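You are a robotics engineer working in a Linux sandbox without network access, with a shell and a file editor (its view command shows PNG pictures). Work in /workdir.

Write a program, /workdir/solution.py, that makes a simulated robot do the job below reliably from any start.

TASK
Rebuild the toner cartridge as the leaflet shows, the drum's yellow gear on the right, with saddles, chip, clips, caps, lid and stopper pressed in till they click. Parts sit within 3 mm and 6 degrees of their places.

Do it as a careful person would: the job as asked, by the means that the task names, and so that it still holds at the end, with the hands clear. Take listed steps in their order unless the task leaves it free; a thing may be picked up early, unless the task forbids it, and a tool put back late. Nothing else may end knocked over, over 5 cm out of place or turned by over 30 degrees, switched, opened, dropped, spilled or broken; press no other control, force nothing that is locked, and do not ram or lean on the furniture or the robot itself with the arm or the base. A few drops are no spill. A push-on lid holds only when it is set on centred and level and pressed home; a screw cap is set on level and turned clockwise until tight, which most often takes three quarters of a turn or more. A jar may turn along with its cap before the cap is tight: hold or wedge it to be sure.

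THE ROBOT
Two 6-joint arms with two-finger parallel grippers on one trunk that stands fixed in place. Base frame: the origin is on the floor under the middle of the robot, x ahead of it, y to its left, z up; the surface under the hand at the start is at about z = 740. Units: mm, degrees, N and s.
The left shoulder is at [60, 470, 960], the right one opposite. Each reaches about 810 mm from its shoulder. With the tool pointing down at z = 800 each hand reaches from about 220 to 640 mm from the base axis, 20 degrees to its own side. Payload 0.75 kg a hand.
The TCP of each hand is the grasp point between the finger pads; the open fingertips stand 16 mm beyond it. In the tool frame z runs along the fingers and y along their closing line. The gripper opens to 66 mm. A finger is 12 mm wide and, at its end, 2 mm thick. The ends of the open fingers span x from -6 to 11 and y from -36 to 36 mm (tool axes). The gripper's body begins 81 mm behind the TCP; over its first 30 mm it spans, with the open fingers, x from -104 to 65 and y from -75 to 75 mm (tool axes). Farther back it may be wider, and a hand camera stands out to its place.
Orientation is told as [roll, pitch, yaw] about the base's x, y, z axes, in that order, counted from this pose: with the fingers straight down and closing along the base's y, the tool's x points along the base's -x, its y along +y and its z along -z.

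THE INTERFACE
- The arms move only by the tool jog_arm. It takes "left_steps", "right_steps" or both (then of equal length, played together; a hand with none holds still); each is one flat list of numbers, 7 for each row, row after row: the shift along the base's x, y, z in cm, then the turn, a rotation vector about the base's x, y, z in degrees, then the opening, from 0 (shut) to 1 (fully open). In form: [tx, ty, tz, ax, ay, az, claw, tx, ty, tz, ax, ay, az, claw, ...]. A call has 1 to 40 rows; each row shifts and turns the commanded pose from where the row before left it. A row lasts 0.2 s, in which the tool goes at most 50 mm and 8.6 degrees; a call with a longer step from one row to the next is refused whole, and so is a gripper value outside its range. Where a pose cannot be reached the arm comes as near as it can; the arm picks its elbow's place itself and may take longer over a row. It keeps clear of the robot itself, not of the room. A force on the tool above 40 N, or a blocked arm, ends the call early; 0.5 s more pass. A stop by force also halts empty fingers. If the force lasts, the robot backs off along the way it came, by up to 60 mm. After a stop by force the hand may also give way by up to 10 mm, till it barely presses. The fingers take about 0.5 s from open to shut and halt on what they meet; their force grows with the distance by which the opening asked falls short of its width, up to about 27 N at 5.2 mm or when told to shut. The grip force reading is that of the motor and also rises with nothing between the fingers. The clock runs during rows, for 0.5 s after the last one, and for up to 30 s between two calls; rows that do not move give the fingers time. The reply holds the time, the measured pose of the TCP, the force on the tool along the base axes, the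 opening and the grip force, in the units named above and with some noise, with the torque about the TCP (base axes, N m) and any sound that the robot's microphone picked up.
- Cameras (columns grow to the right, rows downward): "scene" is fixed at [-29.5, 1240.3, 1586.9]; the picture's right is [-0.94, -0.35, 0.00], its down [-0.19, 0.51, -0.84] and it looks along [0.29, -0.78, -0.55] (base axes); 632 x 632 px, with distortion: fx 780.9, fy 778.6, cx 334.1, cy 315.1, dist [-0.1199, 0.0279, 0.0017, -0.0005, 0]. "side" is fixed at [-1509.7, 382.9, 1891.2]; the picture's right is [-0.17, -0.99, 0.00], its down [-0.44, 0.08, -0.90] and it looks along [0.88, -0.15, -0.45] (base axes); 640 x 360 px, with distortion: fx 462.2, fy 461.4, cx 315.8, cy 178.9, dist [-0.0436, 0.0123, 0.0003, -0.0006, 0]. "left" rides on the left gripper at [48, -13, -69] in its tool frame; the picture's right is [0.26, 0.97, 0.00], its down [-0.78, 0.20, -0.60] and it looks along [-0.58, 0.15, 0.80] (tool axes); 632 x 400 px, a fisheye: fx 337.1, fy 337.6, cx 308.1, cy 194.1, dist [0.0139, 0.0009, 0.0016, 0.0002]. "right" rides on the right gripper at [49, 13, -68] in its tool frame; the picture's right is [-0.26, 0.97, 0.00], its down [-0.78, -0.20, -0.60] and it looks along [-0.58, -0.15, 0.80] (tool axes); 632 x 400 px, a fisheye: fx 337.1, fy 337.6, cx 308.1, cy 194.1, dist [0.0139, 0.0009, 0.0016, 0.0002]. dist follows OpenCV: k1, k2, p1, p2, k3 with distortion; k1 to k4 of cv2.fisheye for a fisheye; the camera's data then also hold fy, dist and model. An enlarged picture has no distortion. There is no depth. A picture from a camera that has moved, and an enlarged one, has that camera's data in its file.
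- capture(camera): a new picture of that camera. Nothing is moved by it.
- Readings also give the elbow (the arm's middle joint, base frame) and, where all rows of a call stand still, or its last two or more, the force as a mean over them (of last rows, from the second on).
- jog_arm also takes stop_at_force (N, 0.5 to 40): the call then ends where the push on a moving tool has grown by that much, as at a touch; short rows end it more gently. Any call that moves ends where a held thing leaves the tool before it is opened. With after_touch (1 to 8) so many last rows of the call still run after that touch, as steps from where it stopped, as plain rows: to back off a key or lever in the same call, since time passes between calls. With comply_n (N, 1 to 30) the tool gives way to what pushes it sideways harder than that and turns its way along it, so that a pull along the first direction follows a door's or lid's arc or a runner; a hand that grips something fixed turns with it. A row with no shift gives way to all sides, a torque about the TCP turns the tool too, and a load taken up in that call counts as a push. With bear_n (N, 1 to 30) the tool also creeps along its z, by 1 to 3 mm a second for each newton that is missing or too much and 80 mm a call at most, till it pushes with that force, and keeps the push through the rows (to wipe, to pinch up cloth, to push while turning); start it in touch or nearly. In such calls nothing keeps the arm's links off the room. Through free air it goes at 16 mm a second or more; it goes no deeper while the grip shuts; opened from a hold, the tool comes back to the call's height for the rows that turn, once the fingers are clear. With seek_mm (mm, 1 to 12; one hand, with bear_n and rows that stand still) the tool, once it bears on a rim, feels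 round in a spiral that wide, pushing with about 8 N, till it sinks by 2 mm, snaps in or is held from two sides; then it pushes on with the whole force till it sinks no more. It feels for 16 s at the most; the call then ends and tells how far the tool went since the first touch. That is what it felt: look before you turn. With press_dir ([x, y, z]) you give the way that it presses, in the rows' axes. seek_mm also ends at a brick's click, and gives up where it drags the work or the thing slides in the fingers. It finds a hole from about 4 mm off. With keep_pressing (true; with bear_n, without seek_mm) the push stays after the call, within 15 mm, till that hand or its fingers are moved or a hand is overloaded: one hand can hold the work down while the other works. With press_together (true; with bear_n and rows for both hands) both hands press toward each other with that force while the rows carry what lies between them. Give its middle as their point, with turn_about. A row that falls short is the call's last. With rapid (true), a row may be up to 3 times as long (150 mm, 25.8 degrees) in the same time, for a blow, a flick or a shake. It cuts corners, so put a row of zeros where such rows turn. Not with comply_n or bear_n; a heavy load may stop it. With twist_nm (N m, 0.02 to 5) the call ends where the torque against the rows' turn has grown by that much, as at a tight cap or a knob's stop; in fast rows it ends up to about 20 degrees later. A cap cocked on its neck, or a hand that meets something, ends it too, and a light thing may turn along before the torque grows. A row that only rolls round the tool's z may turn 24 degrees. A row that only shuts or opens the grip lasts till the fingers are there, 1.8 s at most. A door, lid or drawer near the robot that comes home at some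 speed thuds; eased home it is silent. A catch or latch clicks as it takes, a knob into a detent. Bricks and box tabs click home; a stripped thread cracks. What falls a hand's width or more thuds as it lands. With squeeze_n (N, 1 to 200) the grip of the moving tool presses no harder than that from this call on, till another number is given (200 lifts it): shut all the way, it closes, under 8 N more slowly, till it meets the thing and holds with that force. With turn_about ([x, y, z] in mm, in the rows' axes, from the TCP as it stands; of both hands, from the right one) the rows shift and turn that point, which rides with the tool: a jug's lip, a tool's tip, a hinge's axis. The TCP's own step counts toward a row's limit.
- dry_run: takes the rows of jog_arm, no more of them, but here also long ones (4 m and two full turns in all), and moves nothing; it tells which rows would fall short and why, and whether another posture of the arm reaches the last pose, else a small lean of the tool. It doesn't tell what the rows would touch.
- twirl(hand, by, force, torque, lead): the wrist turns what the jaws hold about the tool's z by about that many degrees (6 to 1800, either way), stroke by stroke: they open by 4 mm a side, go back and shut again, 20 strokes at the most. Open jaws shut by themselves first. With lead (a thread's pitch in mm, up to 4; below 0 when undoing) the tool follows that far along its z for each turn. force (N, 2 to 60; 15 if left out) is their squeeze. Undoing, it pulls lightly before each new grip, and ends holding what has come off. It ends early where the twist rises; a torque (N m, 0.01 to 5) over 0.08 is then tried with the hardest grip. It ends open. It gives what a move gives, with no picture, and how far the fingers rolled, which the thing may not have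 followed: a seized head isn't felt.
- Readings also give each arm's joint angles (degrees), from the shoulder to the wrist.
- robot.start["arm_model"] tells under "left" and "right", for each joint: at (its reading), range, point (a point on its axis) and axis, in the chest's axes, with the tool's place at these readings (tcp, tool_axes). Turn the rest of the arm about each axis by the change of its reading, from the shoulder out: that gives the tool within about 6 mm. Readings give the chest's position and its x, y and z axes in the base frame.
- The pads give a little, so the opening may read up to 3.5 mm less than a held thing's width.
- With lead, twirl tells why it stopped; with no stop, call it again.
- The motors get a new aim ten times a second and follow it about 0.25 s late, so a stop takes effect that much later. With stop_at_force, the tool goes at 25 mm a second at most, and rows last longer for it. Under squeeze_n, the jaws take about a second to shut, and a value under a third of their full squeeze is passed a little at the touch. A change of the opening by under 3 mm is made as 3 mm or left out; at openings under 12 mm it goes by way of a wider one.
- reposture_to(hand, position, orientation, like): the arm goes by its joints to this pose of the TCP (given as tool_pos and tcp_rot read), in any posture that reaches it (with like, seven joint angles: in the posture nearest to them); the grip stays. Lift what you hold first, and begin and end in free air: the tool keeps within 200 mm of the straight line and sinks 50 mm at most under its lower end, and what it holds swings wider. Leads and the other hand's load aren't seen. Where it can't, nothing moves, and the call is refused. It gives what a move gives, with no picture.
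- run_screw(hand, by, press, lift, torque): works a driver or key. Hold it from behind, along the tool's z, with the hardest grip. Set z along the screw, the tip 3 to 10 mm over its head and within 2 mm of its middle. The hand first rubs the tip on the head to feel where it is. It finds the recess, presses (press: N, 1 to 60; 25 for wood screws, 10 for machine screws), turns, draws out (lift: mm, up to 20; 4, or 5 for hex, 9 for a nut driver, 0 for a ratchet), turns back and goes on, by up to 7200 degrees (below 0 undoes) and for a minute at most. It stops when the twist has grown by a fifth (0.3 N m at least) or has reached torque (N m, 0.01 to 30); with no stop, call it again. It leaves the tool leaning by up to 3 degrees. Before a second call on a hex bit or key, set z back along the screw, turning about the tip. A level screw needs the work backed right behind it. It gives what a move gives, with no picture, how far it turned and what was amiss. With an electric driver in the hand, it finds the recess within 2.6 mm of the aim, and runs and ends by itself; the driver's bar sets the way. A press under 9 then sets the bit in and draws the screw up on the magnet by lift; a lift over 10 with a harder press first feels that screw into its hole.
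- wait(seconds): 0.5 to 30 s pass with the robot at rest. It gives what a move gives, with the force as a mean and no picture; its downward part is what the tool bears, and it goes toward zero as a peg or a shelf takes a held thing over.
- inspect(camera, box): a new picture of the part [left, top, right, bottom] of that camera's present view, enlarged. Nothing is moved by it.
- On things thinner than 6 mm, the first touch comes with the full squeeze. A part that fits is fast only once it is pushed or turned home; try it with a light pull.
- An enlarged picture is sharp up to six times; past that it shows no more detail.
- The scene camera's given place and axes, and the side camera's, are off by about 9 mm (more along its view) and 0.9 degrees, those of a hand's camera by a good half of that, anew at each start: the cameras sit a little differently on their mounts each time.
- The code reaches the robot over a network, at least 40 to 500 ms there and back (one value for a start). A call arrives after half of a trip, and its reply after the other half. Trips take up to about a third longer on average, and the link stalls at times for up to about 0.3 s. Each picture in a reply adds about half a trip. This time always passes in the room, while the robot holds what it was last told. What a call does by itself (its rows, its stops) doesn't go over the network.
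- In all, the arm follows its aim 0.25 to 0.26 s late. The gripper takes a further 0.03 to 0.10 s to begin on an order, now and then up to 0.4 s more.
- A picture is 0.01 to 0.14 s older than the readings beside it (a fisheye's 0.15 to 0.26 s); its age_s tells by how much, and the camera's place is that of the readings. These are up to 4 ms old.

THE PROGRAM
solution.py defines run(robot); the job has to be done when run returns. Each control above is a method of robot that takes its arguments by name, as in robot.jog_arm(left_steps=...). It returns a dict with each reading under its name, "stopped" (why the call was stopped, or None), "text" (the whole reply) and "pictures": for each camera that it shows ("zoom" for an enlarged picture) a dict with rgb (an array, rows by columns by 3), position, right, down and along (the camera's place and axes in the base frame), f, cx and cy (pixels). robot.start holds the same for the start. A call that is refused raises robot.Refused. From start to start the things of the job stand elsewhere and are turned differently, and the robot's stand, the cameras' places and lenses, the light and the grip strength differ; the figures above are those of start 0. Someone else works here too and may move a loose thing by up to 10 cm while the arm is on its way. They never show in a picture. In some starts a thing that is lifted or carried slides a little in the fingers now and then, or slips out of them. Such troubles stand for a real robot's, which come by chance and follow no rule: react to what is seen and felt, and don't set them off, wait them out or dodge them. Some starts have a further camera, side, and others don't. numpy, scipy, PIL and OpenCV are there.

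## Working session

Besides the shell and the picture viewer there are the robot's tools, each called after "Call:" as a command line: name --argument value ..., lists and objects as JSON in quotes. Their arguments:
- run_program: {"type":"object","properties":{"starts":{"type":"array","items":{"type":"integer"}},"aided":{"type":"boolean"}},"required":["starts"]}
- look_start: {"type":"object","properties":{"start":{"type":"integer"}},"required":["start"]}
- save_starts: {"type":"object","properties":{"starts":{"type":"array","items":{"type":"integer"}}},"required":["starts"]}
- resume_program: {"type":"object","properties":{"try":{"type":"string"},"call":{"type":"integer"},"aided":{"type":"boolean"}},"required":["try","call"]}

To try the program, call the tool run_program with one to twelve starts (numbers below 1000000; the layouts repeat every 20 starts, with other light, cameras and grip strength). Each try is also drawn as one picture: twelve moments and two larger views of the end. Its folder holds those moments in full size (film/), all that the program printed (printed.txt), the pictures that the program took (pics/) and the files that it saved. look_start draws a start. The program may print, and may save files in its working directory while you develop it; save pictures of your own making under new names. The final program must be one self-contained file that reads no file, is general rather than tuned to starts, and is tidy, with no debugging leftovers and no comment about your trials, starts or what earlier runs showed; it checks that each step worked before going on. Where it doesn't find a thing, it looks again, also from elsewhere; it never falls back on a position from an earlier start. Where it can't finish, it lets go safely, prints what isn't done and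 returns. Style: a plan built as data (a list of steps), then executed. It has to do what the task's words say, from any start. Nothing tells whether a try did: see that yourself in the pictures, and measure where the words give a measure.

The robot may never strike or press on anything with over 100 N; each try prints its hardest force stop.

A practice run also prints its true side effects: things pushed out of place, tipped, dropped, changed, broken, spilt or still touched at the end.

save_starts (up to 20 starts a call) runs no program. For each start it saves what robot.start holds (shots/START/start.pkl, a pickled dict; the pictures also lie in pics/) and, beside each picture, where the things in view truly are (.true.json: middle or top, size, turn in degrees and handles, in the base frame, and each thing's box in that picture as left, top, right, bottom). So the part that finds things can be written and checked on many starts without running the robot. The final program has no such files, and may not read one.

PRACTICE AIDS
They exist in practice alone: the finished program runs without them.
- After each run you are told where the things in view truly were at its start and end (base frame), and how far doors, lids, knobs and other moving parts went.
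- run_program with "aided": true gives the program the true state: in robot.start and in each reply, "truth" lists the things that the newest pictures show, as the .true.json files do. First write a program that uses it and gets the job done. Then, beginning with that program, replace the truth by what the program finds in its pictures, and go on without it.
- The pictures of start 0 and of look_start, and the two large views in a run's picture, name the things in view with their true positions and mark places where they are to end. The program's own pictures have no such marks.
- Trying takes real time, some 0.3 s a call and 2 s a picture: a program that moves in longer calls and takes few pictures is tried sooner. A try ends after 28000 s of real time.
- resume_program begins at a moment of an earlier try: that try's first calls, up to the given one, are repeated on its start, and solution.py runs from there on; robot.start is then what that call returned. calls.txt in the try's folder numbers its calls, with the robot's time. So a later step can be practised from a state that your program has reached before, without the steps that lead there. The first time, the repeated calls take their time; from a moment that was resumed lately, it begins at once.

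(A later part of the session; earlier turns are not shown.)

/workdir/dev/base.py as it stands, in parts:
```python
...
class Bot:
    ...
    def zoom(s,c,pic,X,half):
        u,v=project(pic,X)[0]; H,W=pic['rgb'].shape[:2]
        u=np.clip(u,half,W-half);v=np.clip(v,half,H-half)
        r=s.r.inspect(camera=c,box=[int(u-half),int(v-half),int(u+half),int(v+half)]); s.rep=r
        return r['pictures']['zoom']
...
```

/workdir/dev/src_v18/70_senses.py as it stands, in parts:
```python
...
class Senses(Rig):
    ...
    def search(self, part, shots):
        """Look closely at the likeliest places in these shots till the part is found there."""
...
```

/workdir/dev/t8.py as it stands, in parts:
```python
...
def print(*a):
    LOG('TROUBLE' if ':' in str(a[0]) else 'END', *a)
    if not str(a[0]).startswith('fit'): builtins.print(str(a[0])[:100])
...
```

View /workdir/dev/m.png

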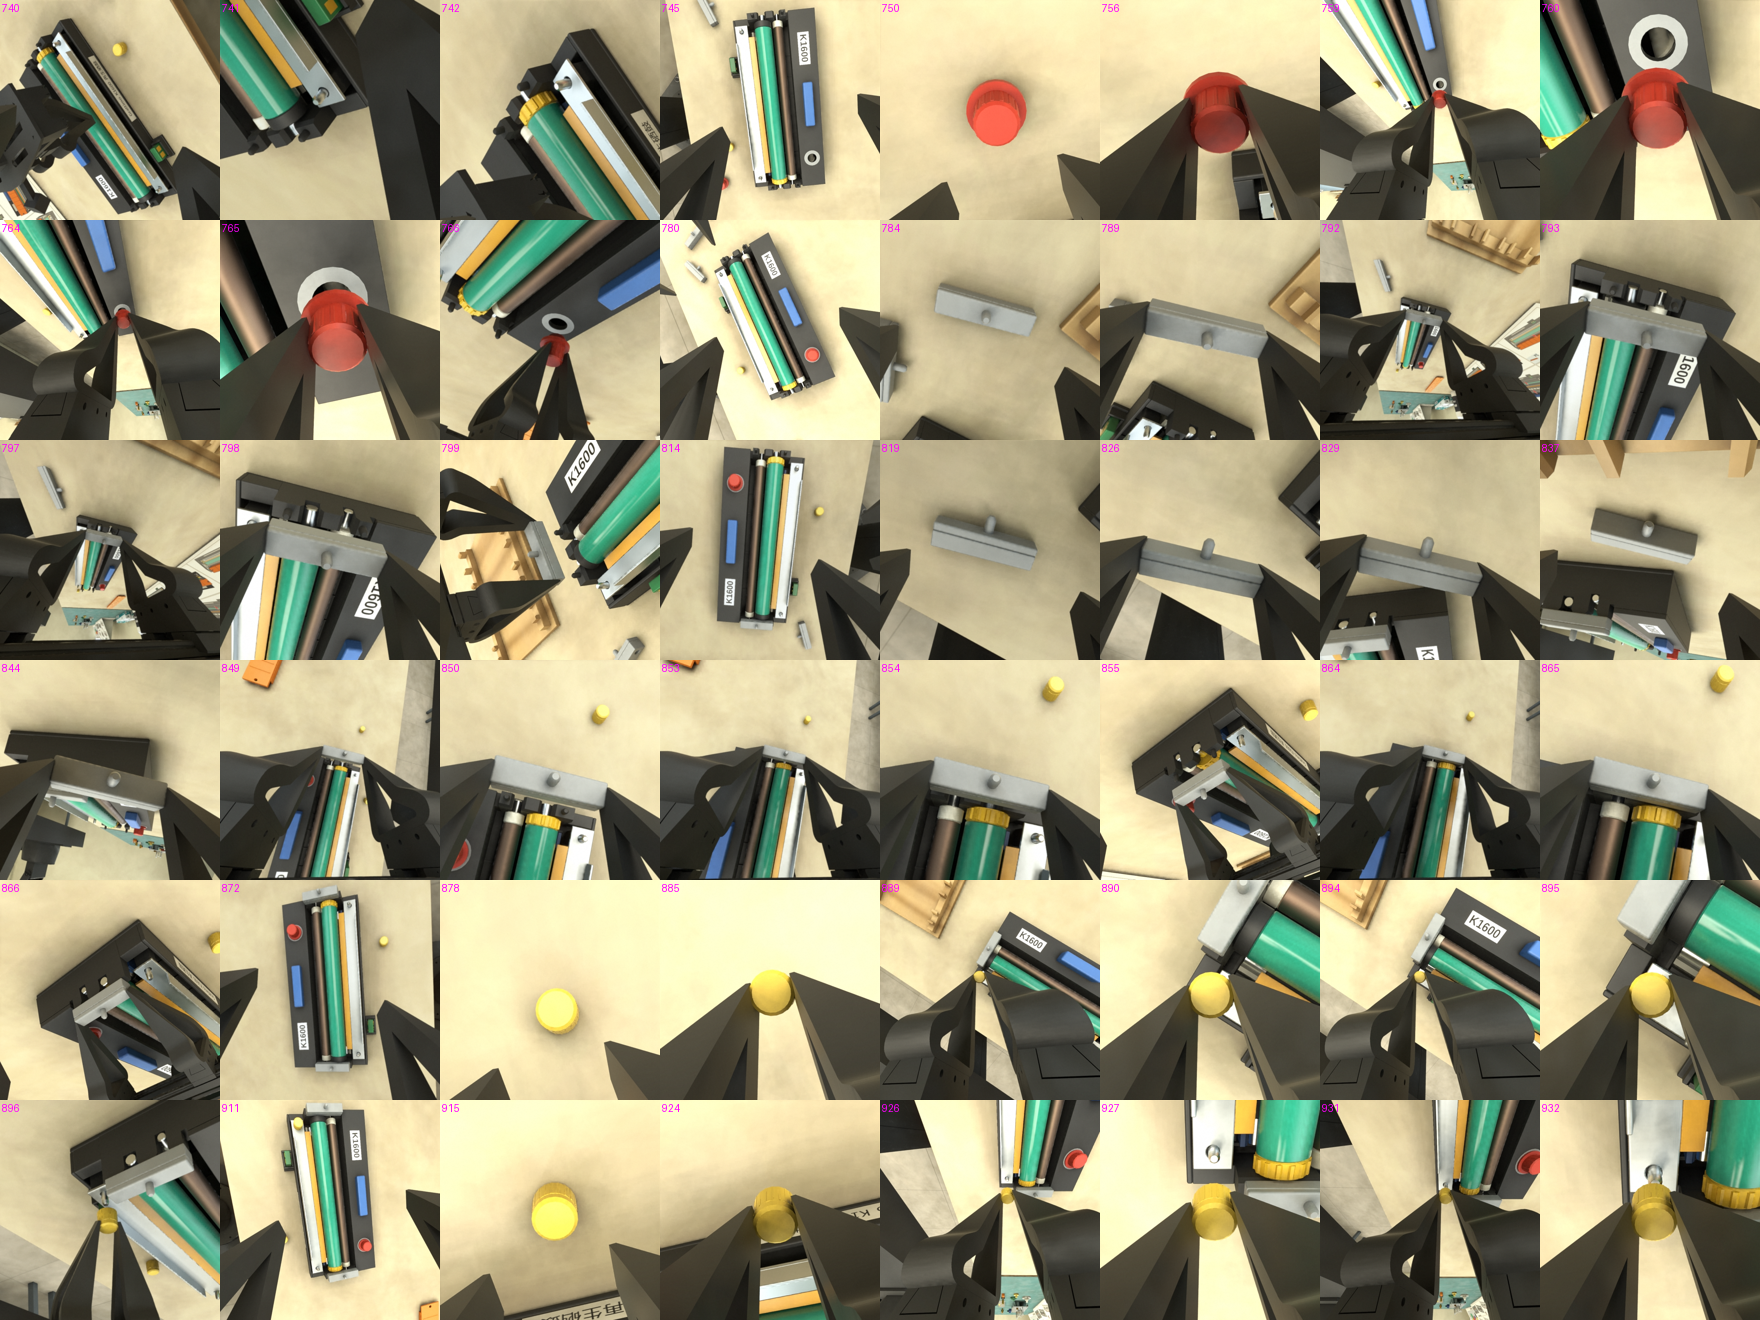

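View /workdir/runs/076_start215/film.png

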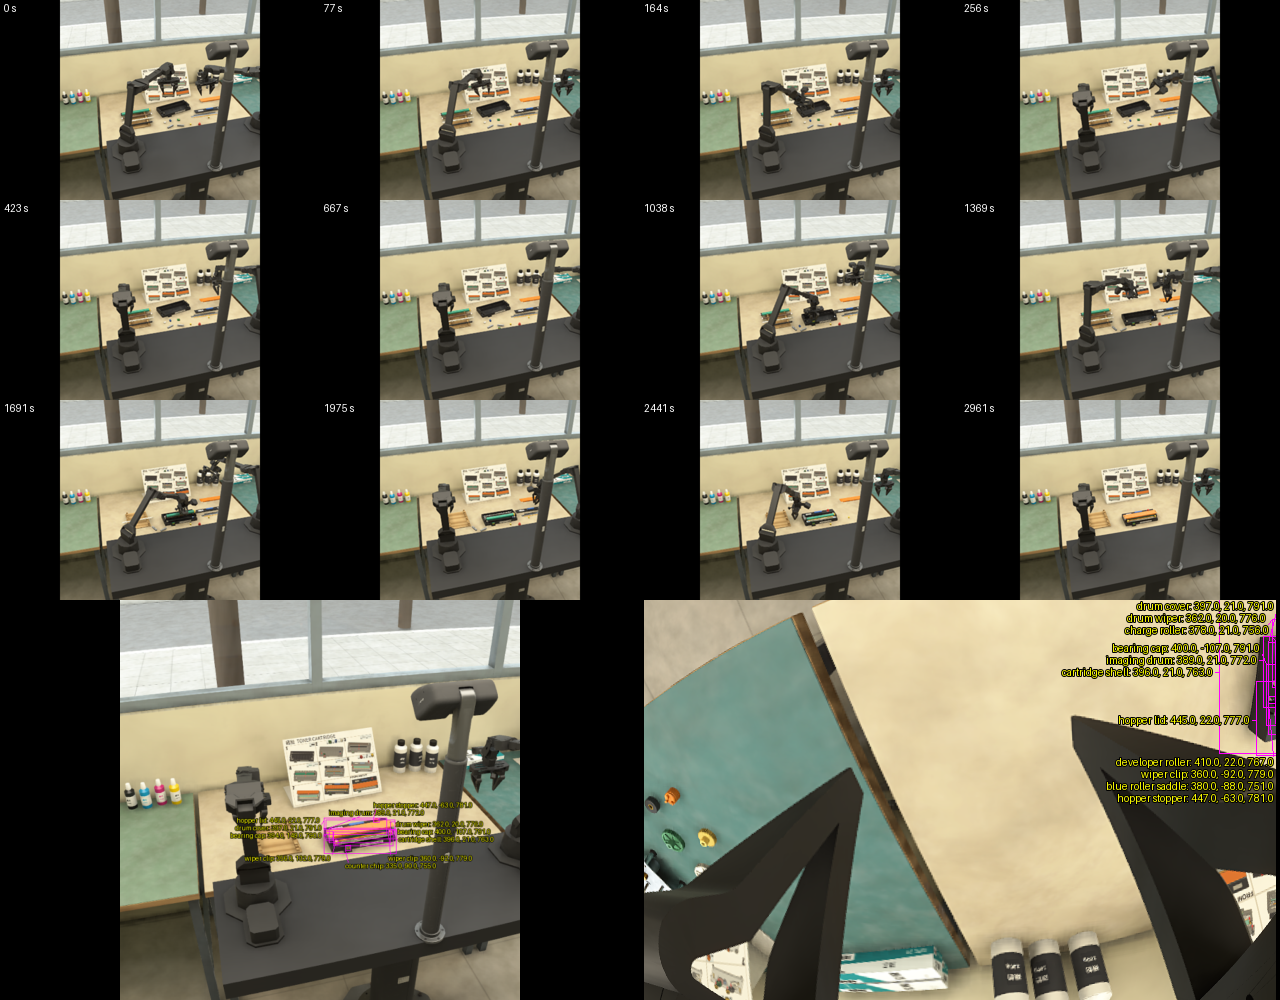

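```bash
cd /workdir; grep -n "def clicks_in" -A6 dev/src/*.py; sed -n 120,206p dev/src/40_arm.py; sed -n 848,876p runs/076_start215/calls.txt | tr '\n' ';'; echo; cat dev/devlog.py | head -60; cat runs/0[4-7]*/log.txt | grep -oE "SOUND.*|sound.*" | sed 's/[0-9]\+//g' | sort | uniq -c | sort -rn | head -20
```

```text
dev/src/40_arm.py:42:def clicks_in(reply):
dev/src/40_arm.py-43-    """A catch snaps as it takes and pops as it lets go."""
dev/src/40_arm.py-44-    return re.findall(r'\b(?:snap|pop)\b', reply['text'])
dev/src/40_arm.py-45-
dev/src/40_arm.py-46-
dev/src/40_arm.py-47-class Arm:
dev/src/40_arm.py-48-    """One arm. Joint angles are true ones (readings plus offset) unless they are named otherwise."""
        q = self.solve(T)
        room = np.minimum(q - LOWEST, HIGHEST - q)
        cost = (np.maximum(1 - room / [20, 10, 30, 40, 20, 20], 0) ** 2).sum(-1) + (q[..., 3] / 120) ** 2
        return np.where(room.min(-1) >= 0, cost, np.inf)

    def jacobian(self, point):
        """The step of a point that rides with the tool for a degree of each joint, as columns."""
        local = inv(self.tool) @ shift(point)
        return np.array([step_between(shift(point), self.forward(self.angles + 0.01 * e) @ local) for e in np.eye(6)]).T * 100

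    def yielding(self, point, force):
        """How far each joint's command must lie beyond it for that point to push with that force."""
        return np.degrees(np.degrees(force @ self.jacobian(point)[:3] / 1000) / STIFFNESS)

    def line(self, start, goal, pace=12.0):
        """Joint angles along a straight line that starts and ends gently; pace in mm a row."""
        step = step_between(start, goal)
        length = max(np.linalg.norm(step[:3]), np.linalg.norm(step[3:]) * 5)
        return [self.solve(nudge(start, step * s)) for s in eased(length / pace)]

    def sweep(self, start, goal, pace=30.0):
        """Joint angles that change evenly, starting and ending gently."""
        d = np.abs(goal - start)
        length = max(10 * np.hypot(d[0], d[1] + d[2] / 2) + 4 * (d[3] + d[4]), 5 * np.hypot(d[1:5].sum(), d[0] + d[5]))
        return [start + (goal - start) * s for s in eased(length / pace)]

    def follow(self, path, hold=False, trust=1.0):
        """Play joint angles. Each joint is led by as much as it sticks, and let go of at the end unless it is to hold.
        By what the joints then miss their goal, with so much trust, their commands were off."""
        at, way, aims = self.angles, np.zeros(6), []
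        for q in path:
            moving = np.abs(q - at) > 0.03
            at, way = np.where(moving, q, at), np.where(moving, np.sign(q - at), way)
            aims.append(at + way * STICTION)
        self.command(aims + [aims[-1]] * 2 + ([] if hold else [aims[-1], at]))
        self.aim = self.aim + trust * (self.angles - at)

    def advance(self, step):
        """Go on by a step the way that the joints already pull. Only rows that do not turn are followed finely."""
        change = self.solve(shift(step) @ self.tool) - self.angles
        count = max(1, round(np.linalg.norm(step) / 2))
        self.command([self.aim + change * k / count for k in range(1, count + 1)] + [self.aim + change] * 2, turning=False)

    def approach(self, goal, way, points, within):
        """Come up to a goal along a way, again and again till the points, given in the tool's frame, are on course."""
        start = shift(-way * 7) @ goal
        for attempt in range(12):
            self.follow(self.line(self.tool, start, 6) + self.line(start, goal, 3), hold=True, trust=0.6 if attempt else 1.0)
            miss = np.linalg.norm(np.cross(apply(self.tool, points) - apply(goal, points), way), axis=1).max()
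            if miss < within * (1 + attempt / 10):
                break
        LOG('    approach', attempt + 1, miss)

    def relax(self):
        self.command([self.angles] * 2)

    def grip(self, opening):
        self.opening = opening
        self.play(STILL * 3)

    def command(self, aims, turning=True):
        """Take the joints' commands through these angles."""
        poses = [self.forward(q - self.offset + SAG) for q in [self.aim, *aims]]
        rows, self.aim = [], aims[-1]
        for a, b in zip(poses, poses[1:]):
            step = step_between(a, b) * np.repeat([1, turning], 3)
            count = int(max(np.linalg.norm(step[:3]) / 48, np.linalg.norm(step[3:]) / 8.3)) + 1
            rows += [step / count] * count
        self.play(rows)

    def play(self, rows):
        """Send rows (mm and degrees)."""
        claw = float(np.clip(self.opening / FULL_GAP, 0, 1))
        for k in range(0, len(rows), 40):
            flat = [float(v) for row in rows[k:k + 40] for v in (*row[:3] / 10, *row[3:], claw)]
            self.note(self.robot.jog_arm(**{self.hand + '_steps': flat}))
            self.twin.note(self.reply)
            self.sounds += clicks_in(self.reply)
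            if self.reply['stopped']:
                self.aim = self.angles
                raise Trouble('the %s arm was stopped: %s' % (self.hand, self.reply['stopped']))


def eased(rows):
    count = int(rows * 1.5) + 2
    return (1 - np.cos(np.pi * np.arange(1, count + 1) / count)) / 2

848 2686.6 s inspect;849 2696.8 s jog_arm;850 2699.2 s jog_arm;851 2705.1 s jog_arm;852 2705.2 s inspect;853 2708.6 s jog_arm;854 2711.1 s jog_arm;855 2713.9 s jog_arm;856 2716.7 s jog_arm;857 2719.6 s jog_arm;858 2721.0 s jog_arm;859 2725.2 s jog_arm;860 2725.2 s inspect;861 2732.7 s jog_arm;862 2732.8 s inspect;863 2732.9 s inspect;864 2737.4 s jog_arm;865 2746.6 s jog_arm;866 2748.9 s jog_arm;867 2749.0 s inspect;868 2749.1 s inspect;869 2749.2 s inspect;870 2754.2 s jog_arm;871 2756.7 s jog_arm;872 2758.3 s jog_arm;873 2759.5 s jog_arm;874 2760.7 s jog_arm;875 2761.9 s jog_arm;876 2762.8 s jog_arm;
import pickle, time, traceback, os, builtins
np.set_printoptions(precision=2, suppress=True, linewidth=220)
CALLS = [0]
def LOG(*a):
    with open('log.txt', 'a') as f: builtins.print('[%d]' % CALLS[0], *[round(float(x), 2) if isinstance(x, (float, np.floating)) else x for x in a], file=f)
def _plain(o):
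    if isinstance(o, View):
        names = {id(k.solid): n for n, k in KINDS.items()}; names.update({id(globals()[n]): n for n in ('FINGER', 'PALM', 'UPPER_LINK', 'FORE_LINK')})
        return dict(shot=True, lens={k: (cv2.imencode('.png', v)[1] if k == 'rgb' else v) for k, v in o.lens.items()}, camera=o.camera, screens=[(names.get(id(b.solid)) or len(b.solid.pieces), b.pose, b.margin) for b in o.screens])
    return [_plain(x) for x in o] if isinstance(o, (list, tuple)) else o
def DUMP(tag, o):
    with open('dump.pkl', 'ab') as f: pickle.dump((tag, CALLS[0], _plain(o)), f)
class Counted:
    def __init__(s, robot): s.r = robot; s.start = robot.start; s.Refused = robot.Refused
    def __getattr__(s, name):
        def call(**k):
            CALLS[0] += 1
            reply = getattr(s.r, name)(**k)
            said = SAID(reply) if name == 'jog_arm' else [l for l in reply['text'].split('\n') if 'heard' in l]
            if said: LOG('    SAID', said)
            return reply
        return call
def SAID(reply): return [l for l in reply['text'].split('\n') if not l.startswith(('left', 'right', 'time_s', 'chest', 'head', 'stops so far'))]
import io, zlib, base64
def _statics():
    d = {('kind', n): k for n, k in KINDS.items()}; d.update({('solid', n): k.solid for n, k in KINDS.items()}); d['unknown'] = UNKNOWN.solid
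    return d
def SAVE(rig, step):
    ids = {id(v): k for k, v in _statics().items()}; ids[id(rig.robot)] = 'robot'
    class P(pickle.Pickler):
        def persistent_id(s, o):
            if id(o) in ids: return ids[id(o)]
            if isinstance(o, Solid): return ('pieces', [tuple(p) for p in o.pieces])
            if isinstance(o, np.ndarray) and o.ndim == 3 and o.dtype == 'u1': return ('zeros', o.shape)
    plain = dict(rig={k: v for k, v in vars(rig).items() if k not in ('arms', 'parts', 'shell', 'rack', 'background', 'under_way')}, background=[tuple(b) for b in rig.background],
                 arms=[{k: v for k, v in vars(a).items() if k not in ('twin', 'held', 'reply')} for a in rig.arms], parts=[(p.pose, p.fitted, p.sure) for p in [rig.shell, rig.rack, *rig.parts]], step=step, calls=CALLS[0])
    b = io.BytesIO(); P(b).dump(plain); open('state%04d.pkl' % CALLS[0], 'wb').write(b.getvalue()); LOG('STATE', step)
def RESTORE(cls, robot, blob):
    class U(pickle.Unpickler):
        def persistent_load(s, k):
            if k == 'robot': return robot
            if k[0] == 'pieces': return Solid([Piece(*p) for p in k[1]], 200)
            if k[0] == 'zeros': return np.zeros(k[1], 'u1')
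            return _statics()[k]
    s = U(io.BytesIO(blob)).load(); start = robot.start
    robot.start = dict(pictures=dict(left=None, right=None), **{h + k: v for h in ('left', 'right') for k, v in (('_tcp_rot', [0, 0, 0]), ('_tool_pos', [300, 0, 900]), ('_finger_gap', 66))})
    rig = cls(robot, leaflet()); vars(rig).update(s['rig']); rig.background = [Body(*b) for b in s['background']]
    for a, v in zip(rig.arms, s['arms']): vars(a).update(v); a.sounds = rig.sounds
    for p, v in zip([rig.shell, rig.rack, *rig.parts], s['parts']): p.pose, p.fitted, p.sure = v
    for p in rig.parts:
        if p.fitted: rig.shell.solid = rig.shell.solid; PIECES = rig.shell.solid.pieces + [q._replace(a=apply(p.seat, q.a), b=apply(p.seat, q.b)) for q in p.solid.pieces]; rig.shell.solid = type('S', (), dict(pieces=PIECES))
    if any(p.fitted for p in rig.parts): rig.shell.solid = Solid(rig.shell.solid.pieces, 1.5)
    for a, v in zip(rig.arms, s['arms']):
        if v.get('aim') is None: a.aim = a.angles
    robot.start = start; CALLS[0] = s["calls"]; return rig, s['step']
```

```bash
cd /workdir; sed -n 822,848p runs/076_start215/calls.txt | tr '\n' ';'; echo; grep -h "SAID" runs/0[5-7]*/log.txt | sed 's/^\[[0-9]*\] *//; s/[0-9.]\+/N/g' | sort | uniq -c | sort -rn | head -12 | cut -c1-220; echo; python3 - <<'E'
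import glob,re
# where were snaps heard in logged runs, relative to the press?
from collections import Counter
C=Counter()
for f in sorted(glob.glob('/workdir/runs/0[4-7]*/log.txt')):
    L=open(f).read().split('\n')
    for i,l in enumerate(L):
        if 'SAID' in l and re.search(r'\bsnap\b',l):
            prev=next((x for x in L[i-1::-1] if 'SAID' not in x),''); nxt=next((x for x in L[i+1:] if 'SAID' not in x),'')
            key=(re.sub(r'^\[\d+\] *','',prev).split(' ')[0],re.sub(r'^\[\d+\] *','',nxt).split(' ')[0])
            C[key]+=1
            if key[1] not in('press','down','pressed','pushed'): print(f.split('/')[-2],l[:90],'|',prev[:60],'|',nxt[:60])
print(C)
E
```

```text
822 2605.6 s inspect;823 2614.4 s jog_arm;824 2622.9 s jog_arm;825 2625.9 s jog_arm;826 2626.0 s inspect;827 2626.1 s inspect;828 2630.8 s jog_arm;829 2639.5 s jog_arm;830 2642.0 s jog_arm;831 2642.1 s inspect;832 2642.2 s inspect;833 2642.3 s inspect;834 2647.4 s jog_arm;835 2650.0 s jog_arm;836 2652.8 s jog_arm;837 2654.4 s jog_arm;838 2655.5 s jog_arm;839 2656.7 s jog_arm;840 2657.9 s jog_arm;841 2658.8 s jog_arm;842 2660.2 s jog_arm;843 2663.0 s jog_arm;844 2665.7 s jog_arm;845 2677.4 s jog_arm;846 2685.2 s jog_arm;847 2686.6 s jog_arm;848 2686.6 s inspect;
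    551 SAID ['heard: snap']
      7 SAID ['heard: pop']
      4 SAID ['stopped in row N (right hand): the held thing left the tool; the commanded pose is now the measured one']
      3 SAID ['stopped in row N (left hand): the held thing left the tool; the commanded pose is now the measured one']
      2 SAID ['stopped in row N (right hand): the force on the tool passed its limit at N N (the readings are from after the stop); the commanded pose is now the measured one']
      2 SAID ['heard: thud']
      1 SAID ['heard: thud', 'stopped in row N (right hand): the held thing left the tool; the commanded pose is now the measured one']

040_start47 [845]     SAID ['heard: snap'] | [844]   rests [-0.07  0.02 -0.4  -0.07  0.02 -0.4 ] | [846]     approach 1 0.79
042_start48 [747]     SAID ['heard: snap'] | [746]   rests [-0.38 -0.11  0.39 -0.38 -0.11  0.39] | [749]       fits route 807.53 0 0
044_start71 [807]     SAID ['heard: snap'] | [806]   rests [-0.17  0.12 -0.06 -0.17  0.12 -0.06] | [809]       fits route 807.35 0 0
044_start71 [842]     SAID ['heard: snap'] | [841]   rests [0.27 0.   0.28 0.27 0.   0.28] | [844]       fits route 807.67 0 0
046_start82 [439]     SAID ['heard: snap'] | [438]   rests [-0.31  0.26 -0.17 -0.31  0.26 -0.17] | [441]       fits route 779.82 0 0
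049_start87 [857]     SAID ['heard: snap'] | [856]   rests [0.26 0.11 0.14 0.26 0.11 0.14] | [859]       fits route 812.34 0 0
050_start93 [811]     SAID ['heard: snap'] | [810]   rests [ 0.36 -0.2   1.5   0.36 -0.2   1.5 ] | [813]       fits route 809.95 0 0
051_start105 [792]     SAID ['heard: snap'] | [791]   rests [ 0.   -0.52  0.26  0.   -0.52  0.26] | [794]       fits route 820.0 0 0
053_start113 [775]     SAID ['heard: snap'] | [774]   rests [-0.6  -0.12  0.38 -0.6  -0.12  0.38] | [777]       fits route 809.52 0 0
054_start124 [831]     SAID ['heard: snap'] | [830]   rests [0.12 0.1  0.34 0.12 0.1  0.34] | [833]       fits route 820.0 0 0
059_start156 [707]     SAID ['heard: snap'] | [706]   rests [-0.16  0.17  0.12 -0.16  0.17  0.12] | [709]       fits route 810.85 0.0 0 0
059_start159 [429]     SAID ['heard: snap'] | [428]   rests [0.04 0.23 0.03 0.04 0.23 0.03] | [431]       fits route 775.76 0.0 0 0
Counter({('press', 'press'): 1010, ('rests', 'fits'): 11, ('rests', 'approach'): 1})
```

```bash
cd /workdir; python3 - <<'E'
import glob,os
num=lambda f:int(os.path.basename(f).split('_')[0])
P=sorted(num(f) for f in glob.glob('runs/076_start215/pics/*zoom.png'))
C=[l.split() for l in open('runs/076_start215/calls.txt')]
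I=[int(c[0]) for c in C if c[-1]=='inspect']
print(len(P),len(I)); print([(p,i) for p,i in zip(P,I) if 835<p<900])
E
sed -n 778,812p runs/076_start215/calls.txt | tr '\n' ';'
```

```text
271 271
[(837, 775), (844, 782), (849, 787), (850, 788), (853, 791), (854, 792), (855, 793), (864, 802), (865, 803), (866, 804), (872, 810), (878, 815), (885, 822), (889, 826), (890, 827), (894, 831), (895, 832), (896, 833)]
778 2468.7 s jog_arm;779 2471.7 s jog_arm;780 2473.1 s jog_arm;781 2477.2 s jog_arm;782 2477.3 s inspect;783 2486.2 s jog_arm;784 2494.7 s jog_arm;785 2503.3 s jog_arm;786 2504.4 s jog_arm;787 2504.5 s inspect;788 2504.6 s inspect;789 2509.2 s jog_arm;790 2517.1 s jog_arm;791 2517.1 s inspect;792 2517.2 s inspect;793 2517.3 s inspect;794 2528.1 s jog_arm;795 2530.6 s jog_arm;796 2533.2 s jog_arm;797 2536.0 s jog_arm;798 2537.6 s jog_arm;799 2538.7 s jog_arm;800 2539.9 s jog_arm;801 2540.9 s jog_arm;802 2540.9 s inspect;803 2541.0 s inspect;804 2541.1 s inspect;805 2544.9 s jog_arm;806 2547.7 s jog_arm;807 2550.5 s jog_arm;808 2561.1 s jog_arm;809 2562.2 s jog_arm;810 2562.3 s inspect;811 2571.7 s jog_arm;812 2573.6 s jog_arm;
```

```bash
cd /workdir; python3 - <<'E'
import glob,os,numpy as np
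from PIL import Image,ImageDraw
num=lambda f:int(os.path.basename(f).split('_')[0])
def zooms(run): return sorted(glob.glob('/workdir/runs/%s/pics/*zoom.png'%run),key=num)
def put(W,f,k,s,label,cols):
    im=Image.open(f).convert('RGB'); im.thumbnail((s,s)); ImageDraw.Draw(im).text((2,2),label,fill=(255,0,255)); W.paste(im,(k%cols*s,k//cols*s))
W=Image.new('RGB',(8*210,4*210))
for k,f in enumerate([f for f in zooms('076_start215') if 630<=num(f)<=715][:32]): put(W,f,k,210,str(num(f)),8)
W.save('dev/m1.png')
W=Image.new('RGB',(9*200,5*200))
for r,s in enumerate((210,213,216,217,218)):
    fs=zooms('076_start%d'%s)
    def blue(f):
        a=np.asarray(Image.open(f).convert('RGB').resize((64,64))).astype(int); return ((a[...,2]>a[...,0]+35)&(a[...,2]>a[...,1]+15)).mean()
    def teal(f):
        a=np.asarray(Image.open(f).convert('RGB').resize((64,64))).astype(int); return ((a[...,1]>a[...,0]+35)&(a[...,2]>a[...,0]+15)&(a[...,1]>a[...,2])).mean()
    last=max(i for i,f in enumerate(fs) if 330<num(f)<540 and blue(f)>0.012 and i>0 and num(f)-num(fs[i-1])==1 and blue(f)>blue(fs[i-1]) and num(f)<500)
    for k,f in enumerate(fs[last-8:last+10:2]): put(W,f,r*9+k,200,'%d:%d'%(s,num(f)),9)
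W.save('dev/m2.png')
E
cmp solution.py dev/final_v18.py && cmp solution.py runs/076_start219/solution.py && echo unchanged
```

```text
unchanged
```

View /workdir/dev/m1.png

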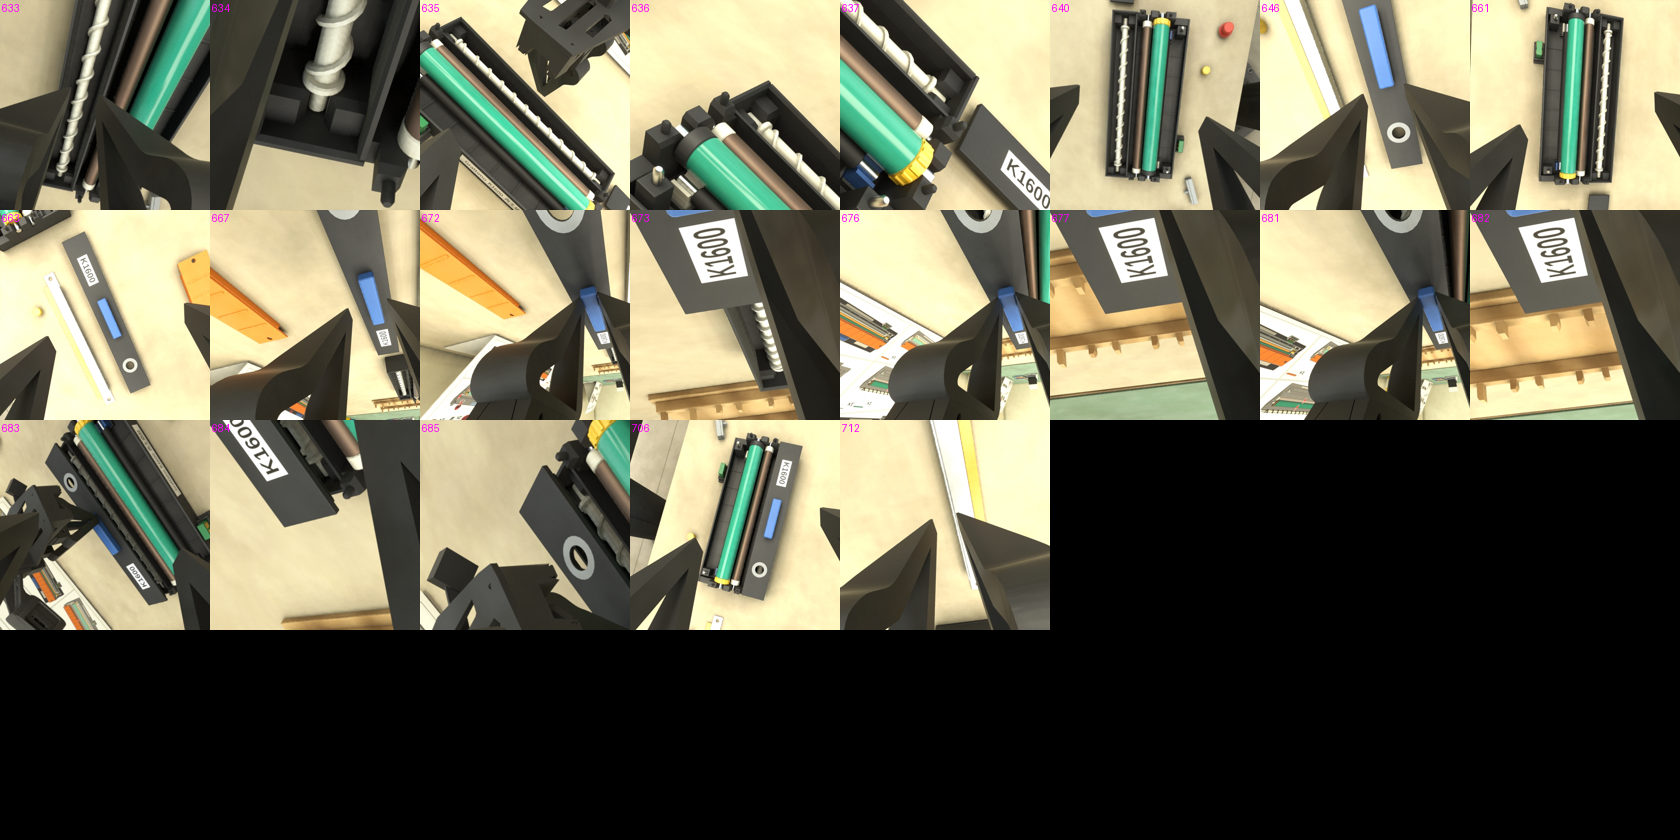

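View /workdir/dev/m2.png

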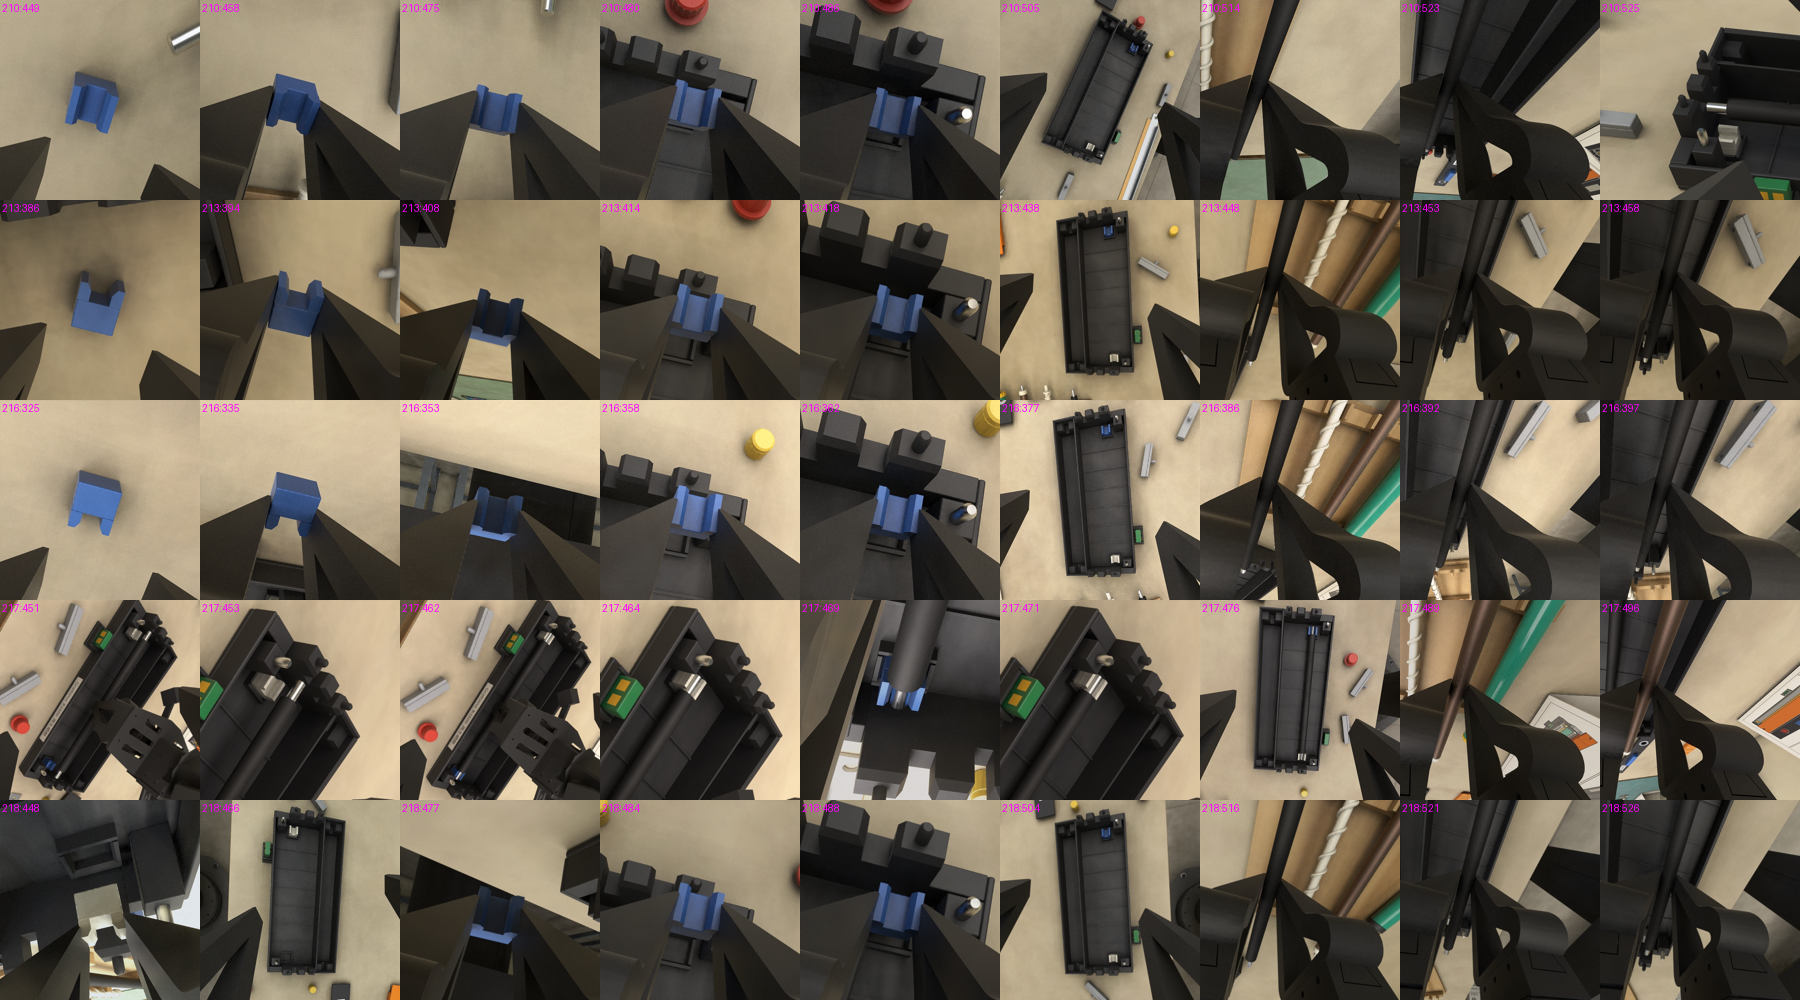

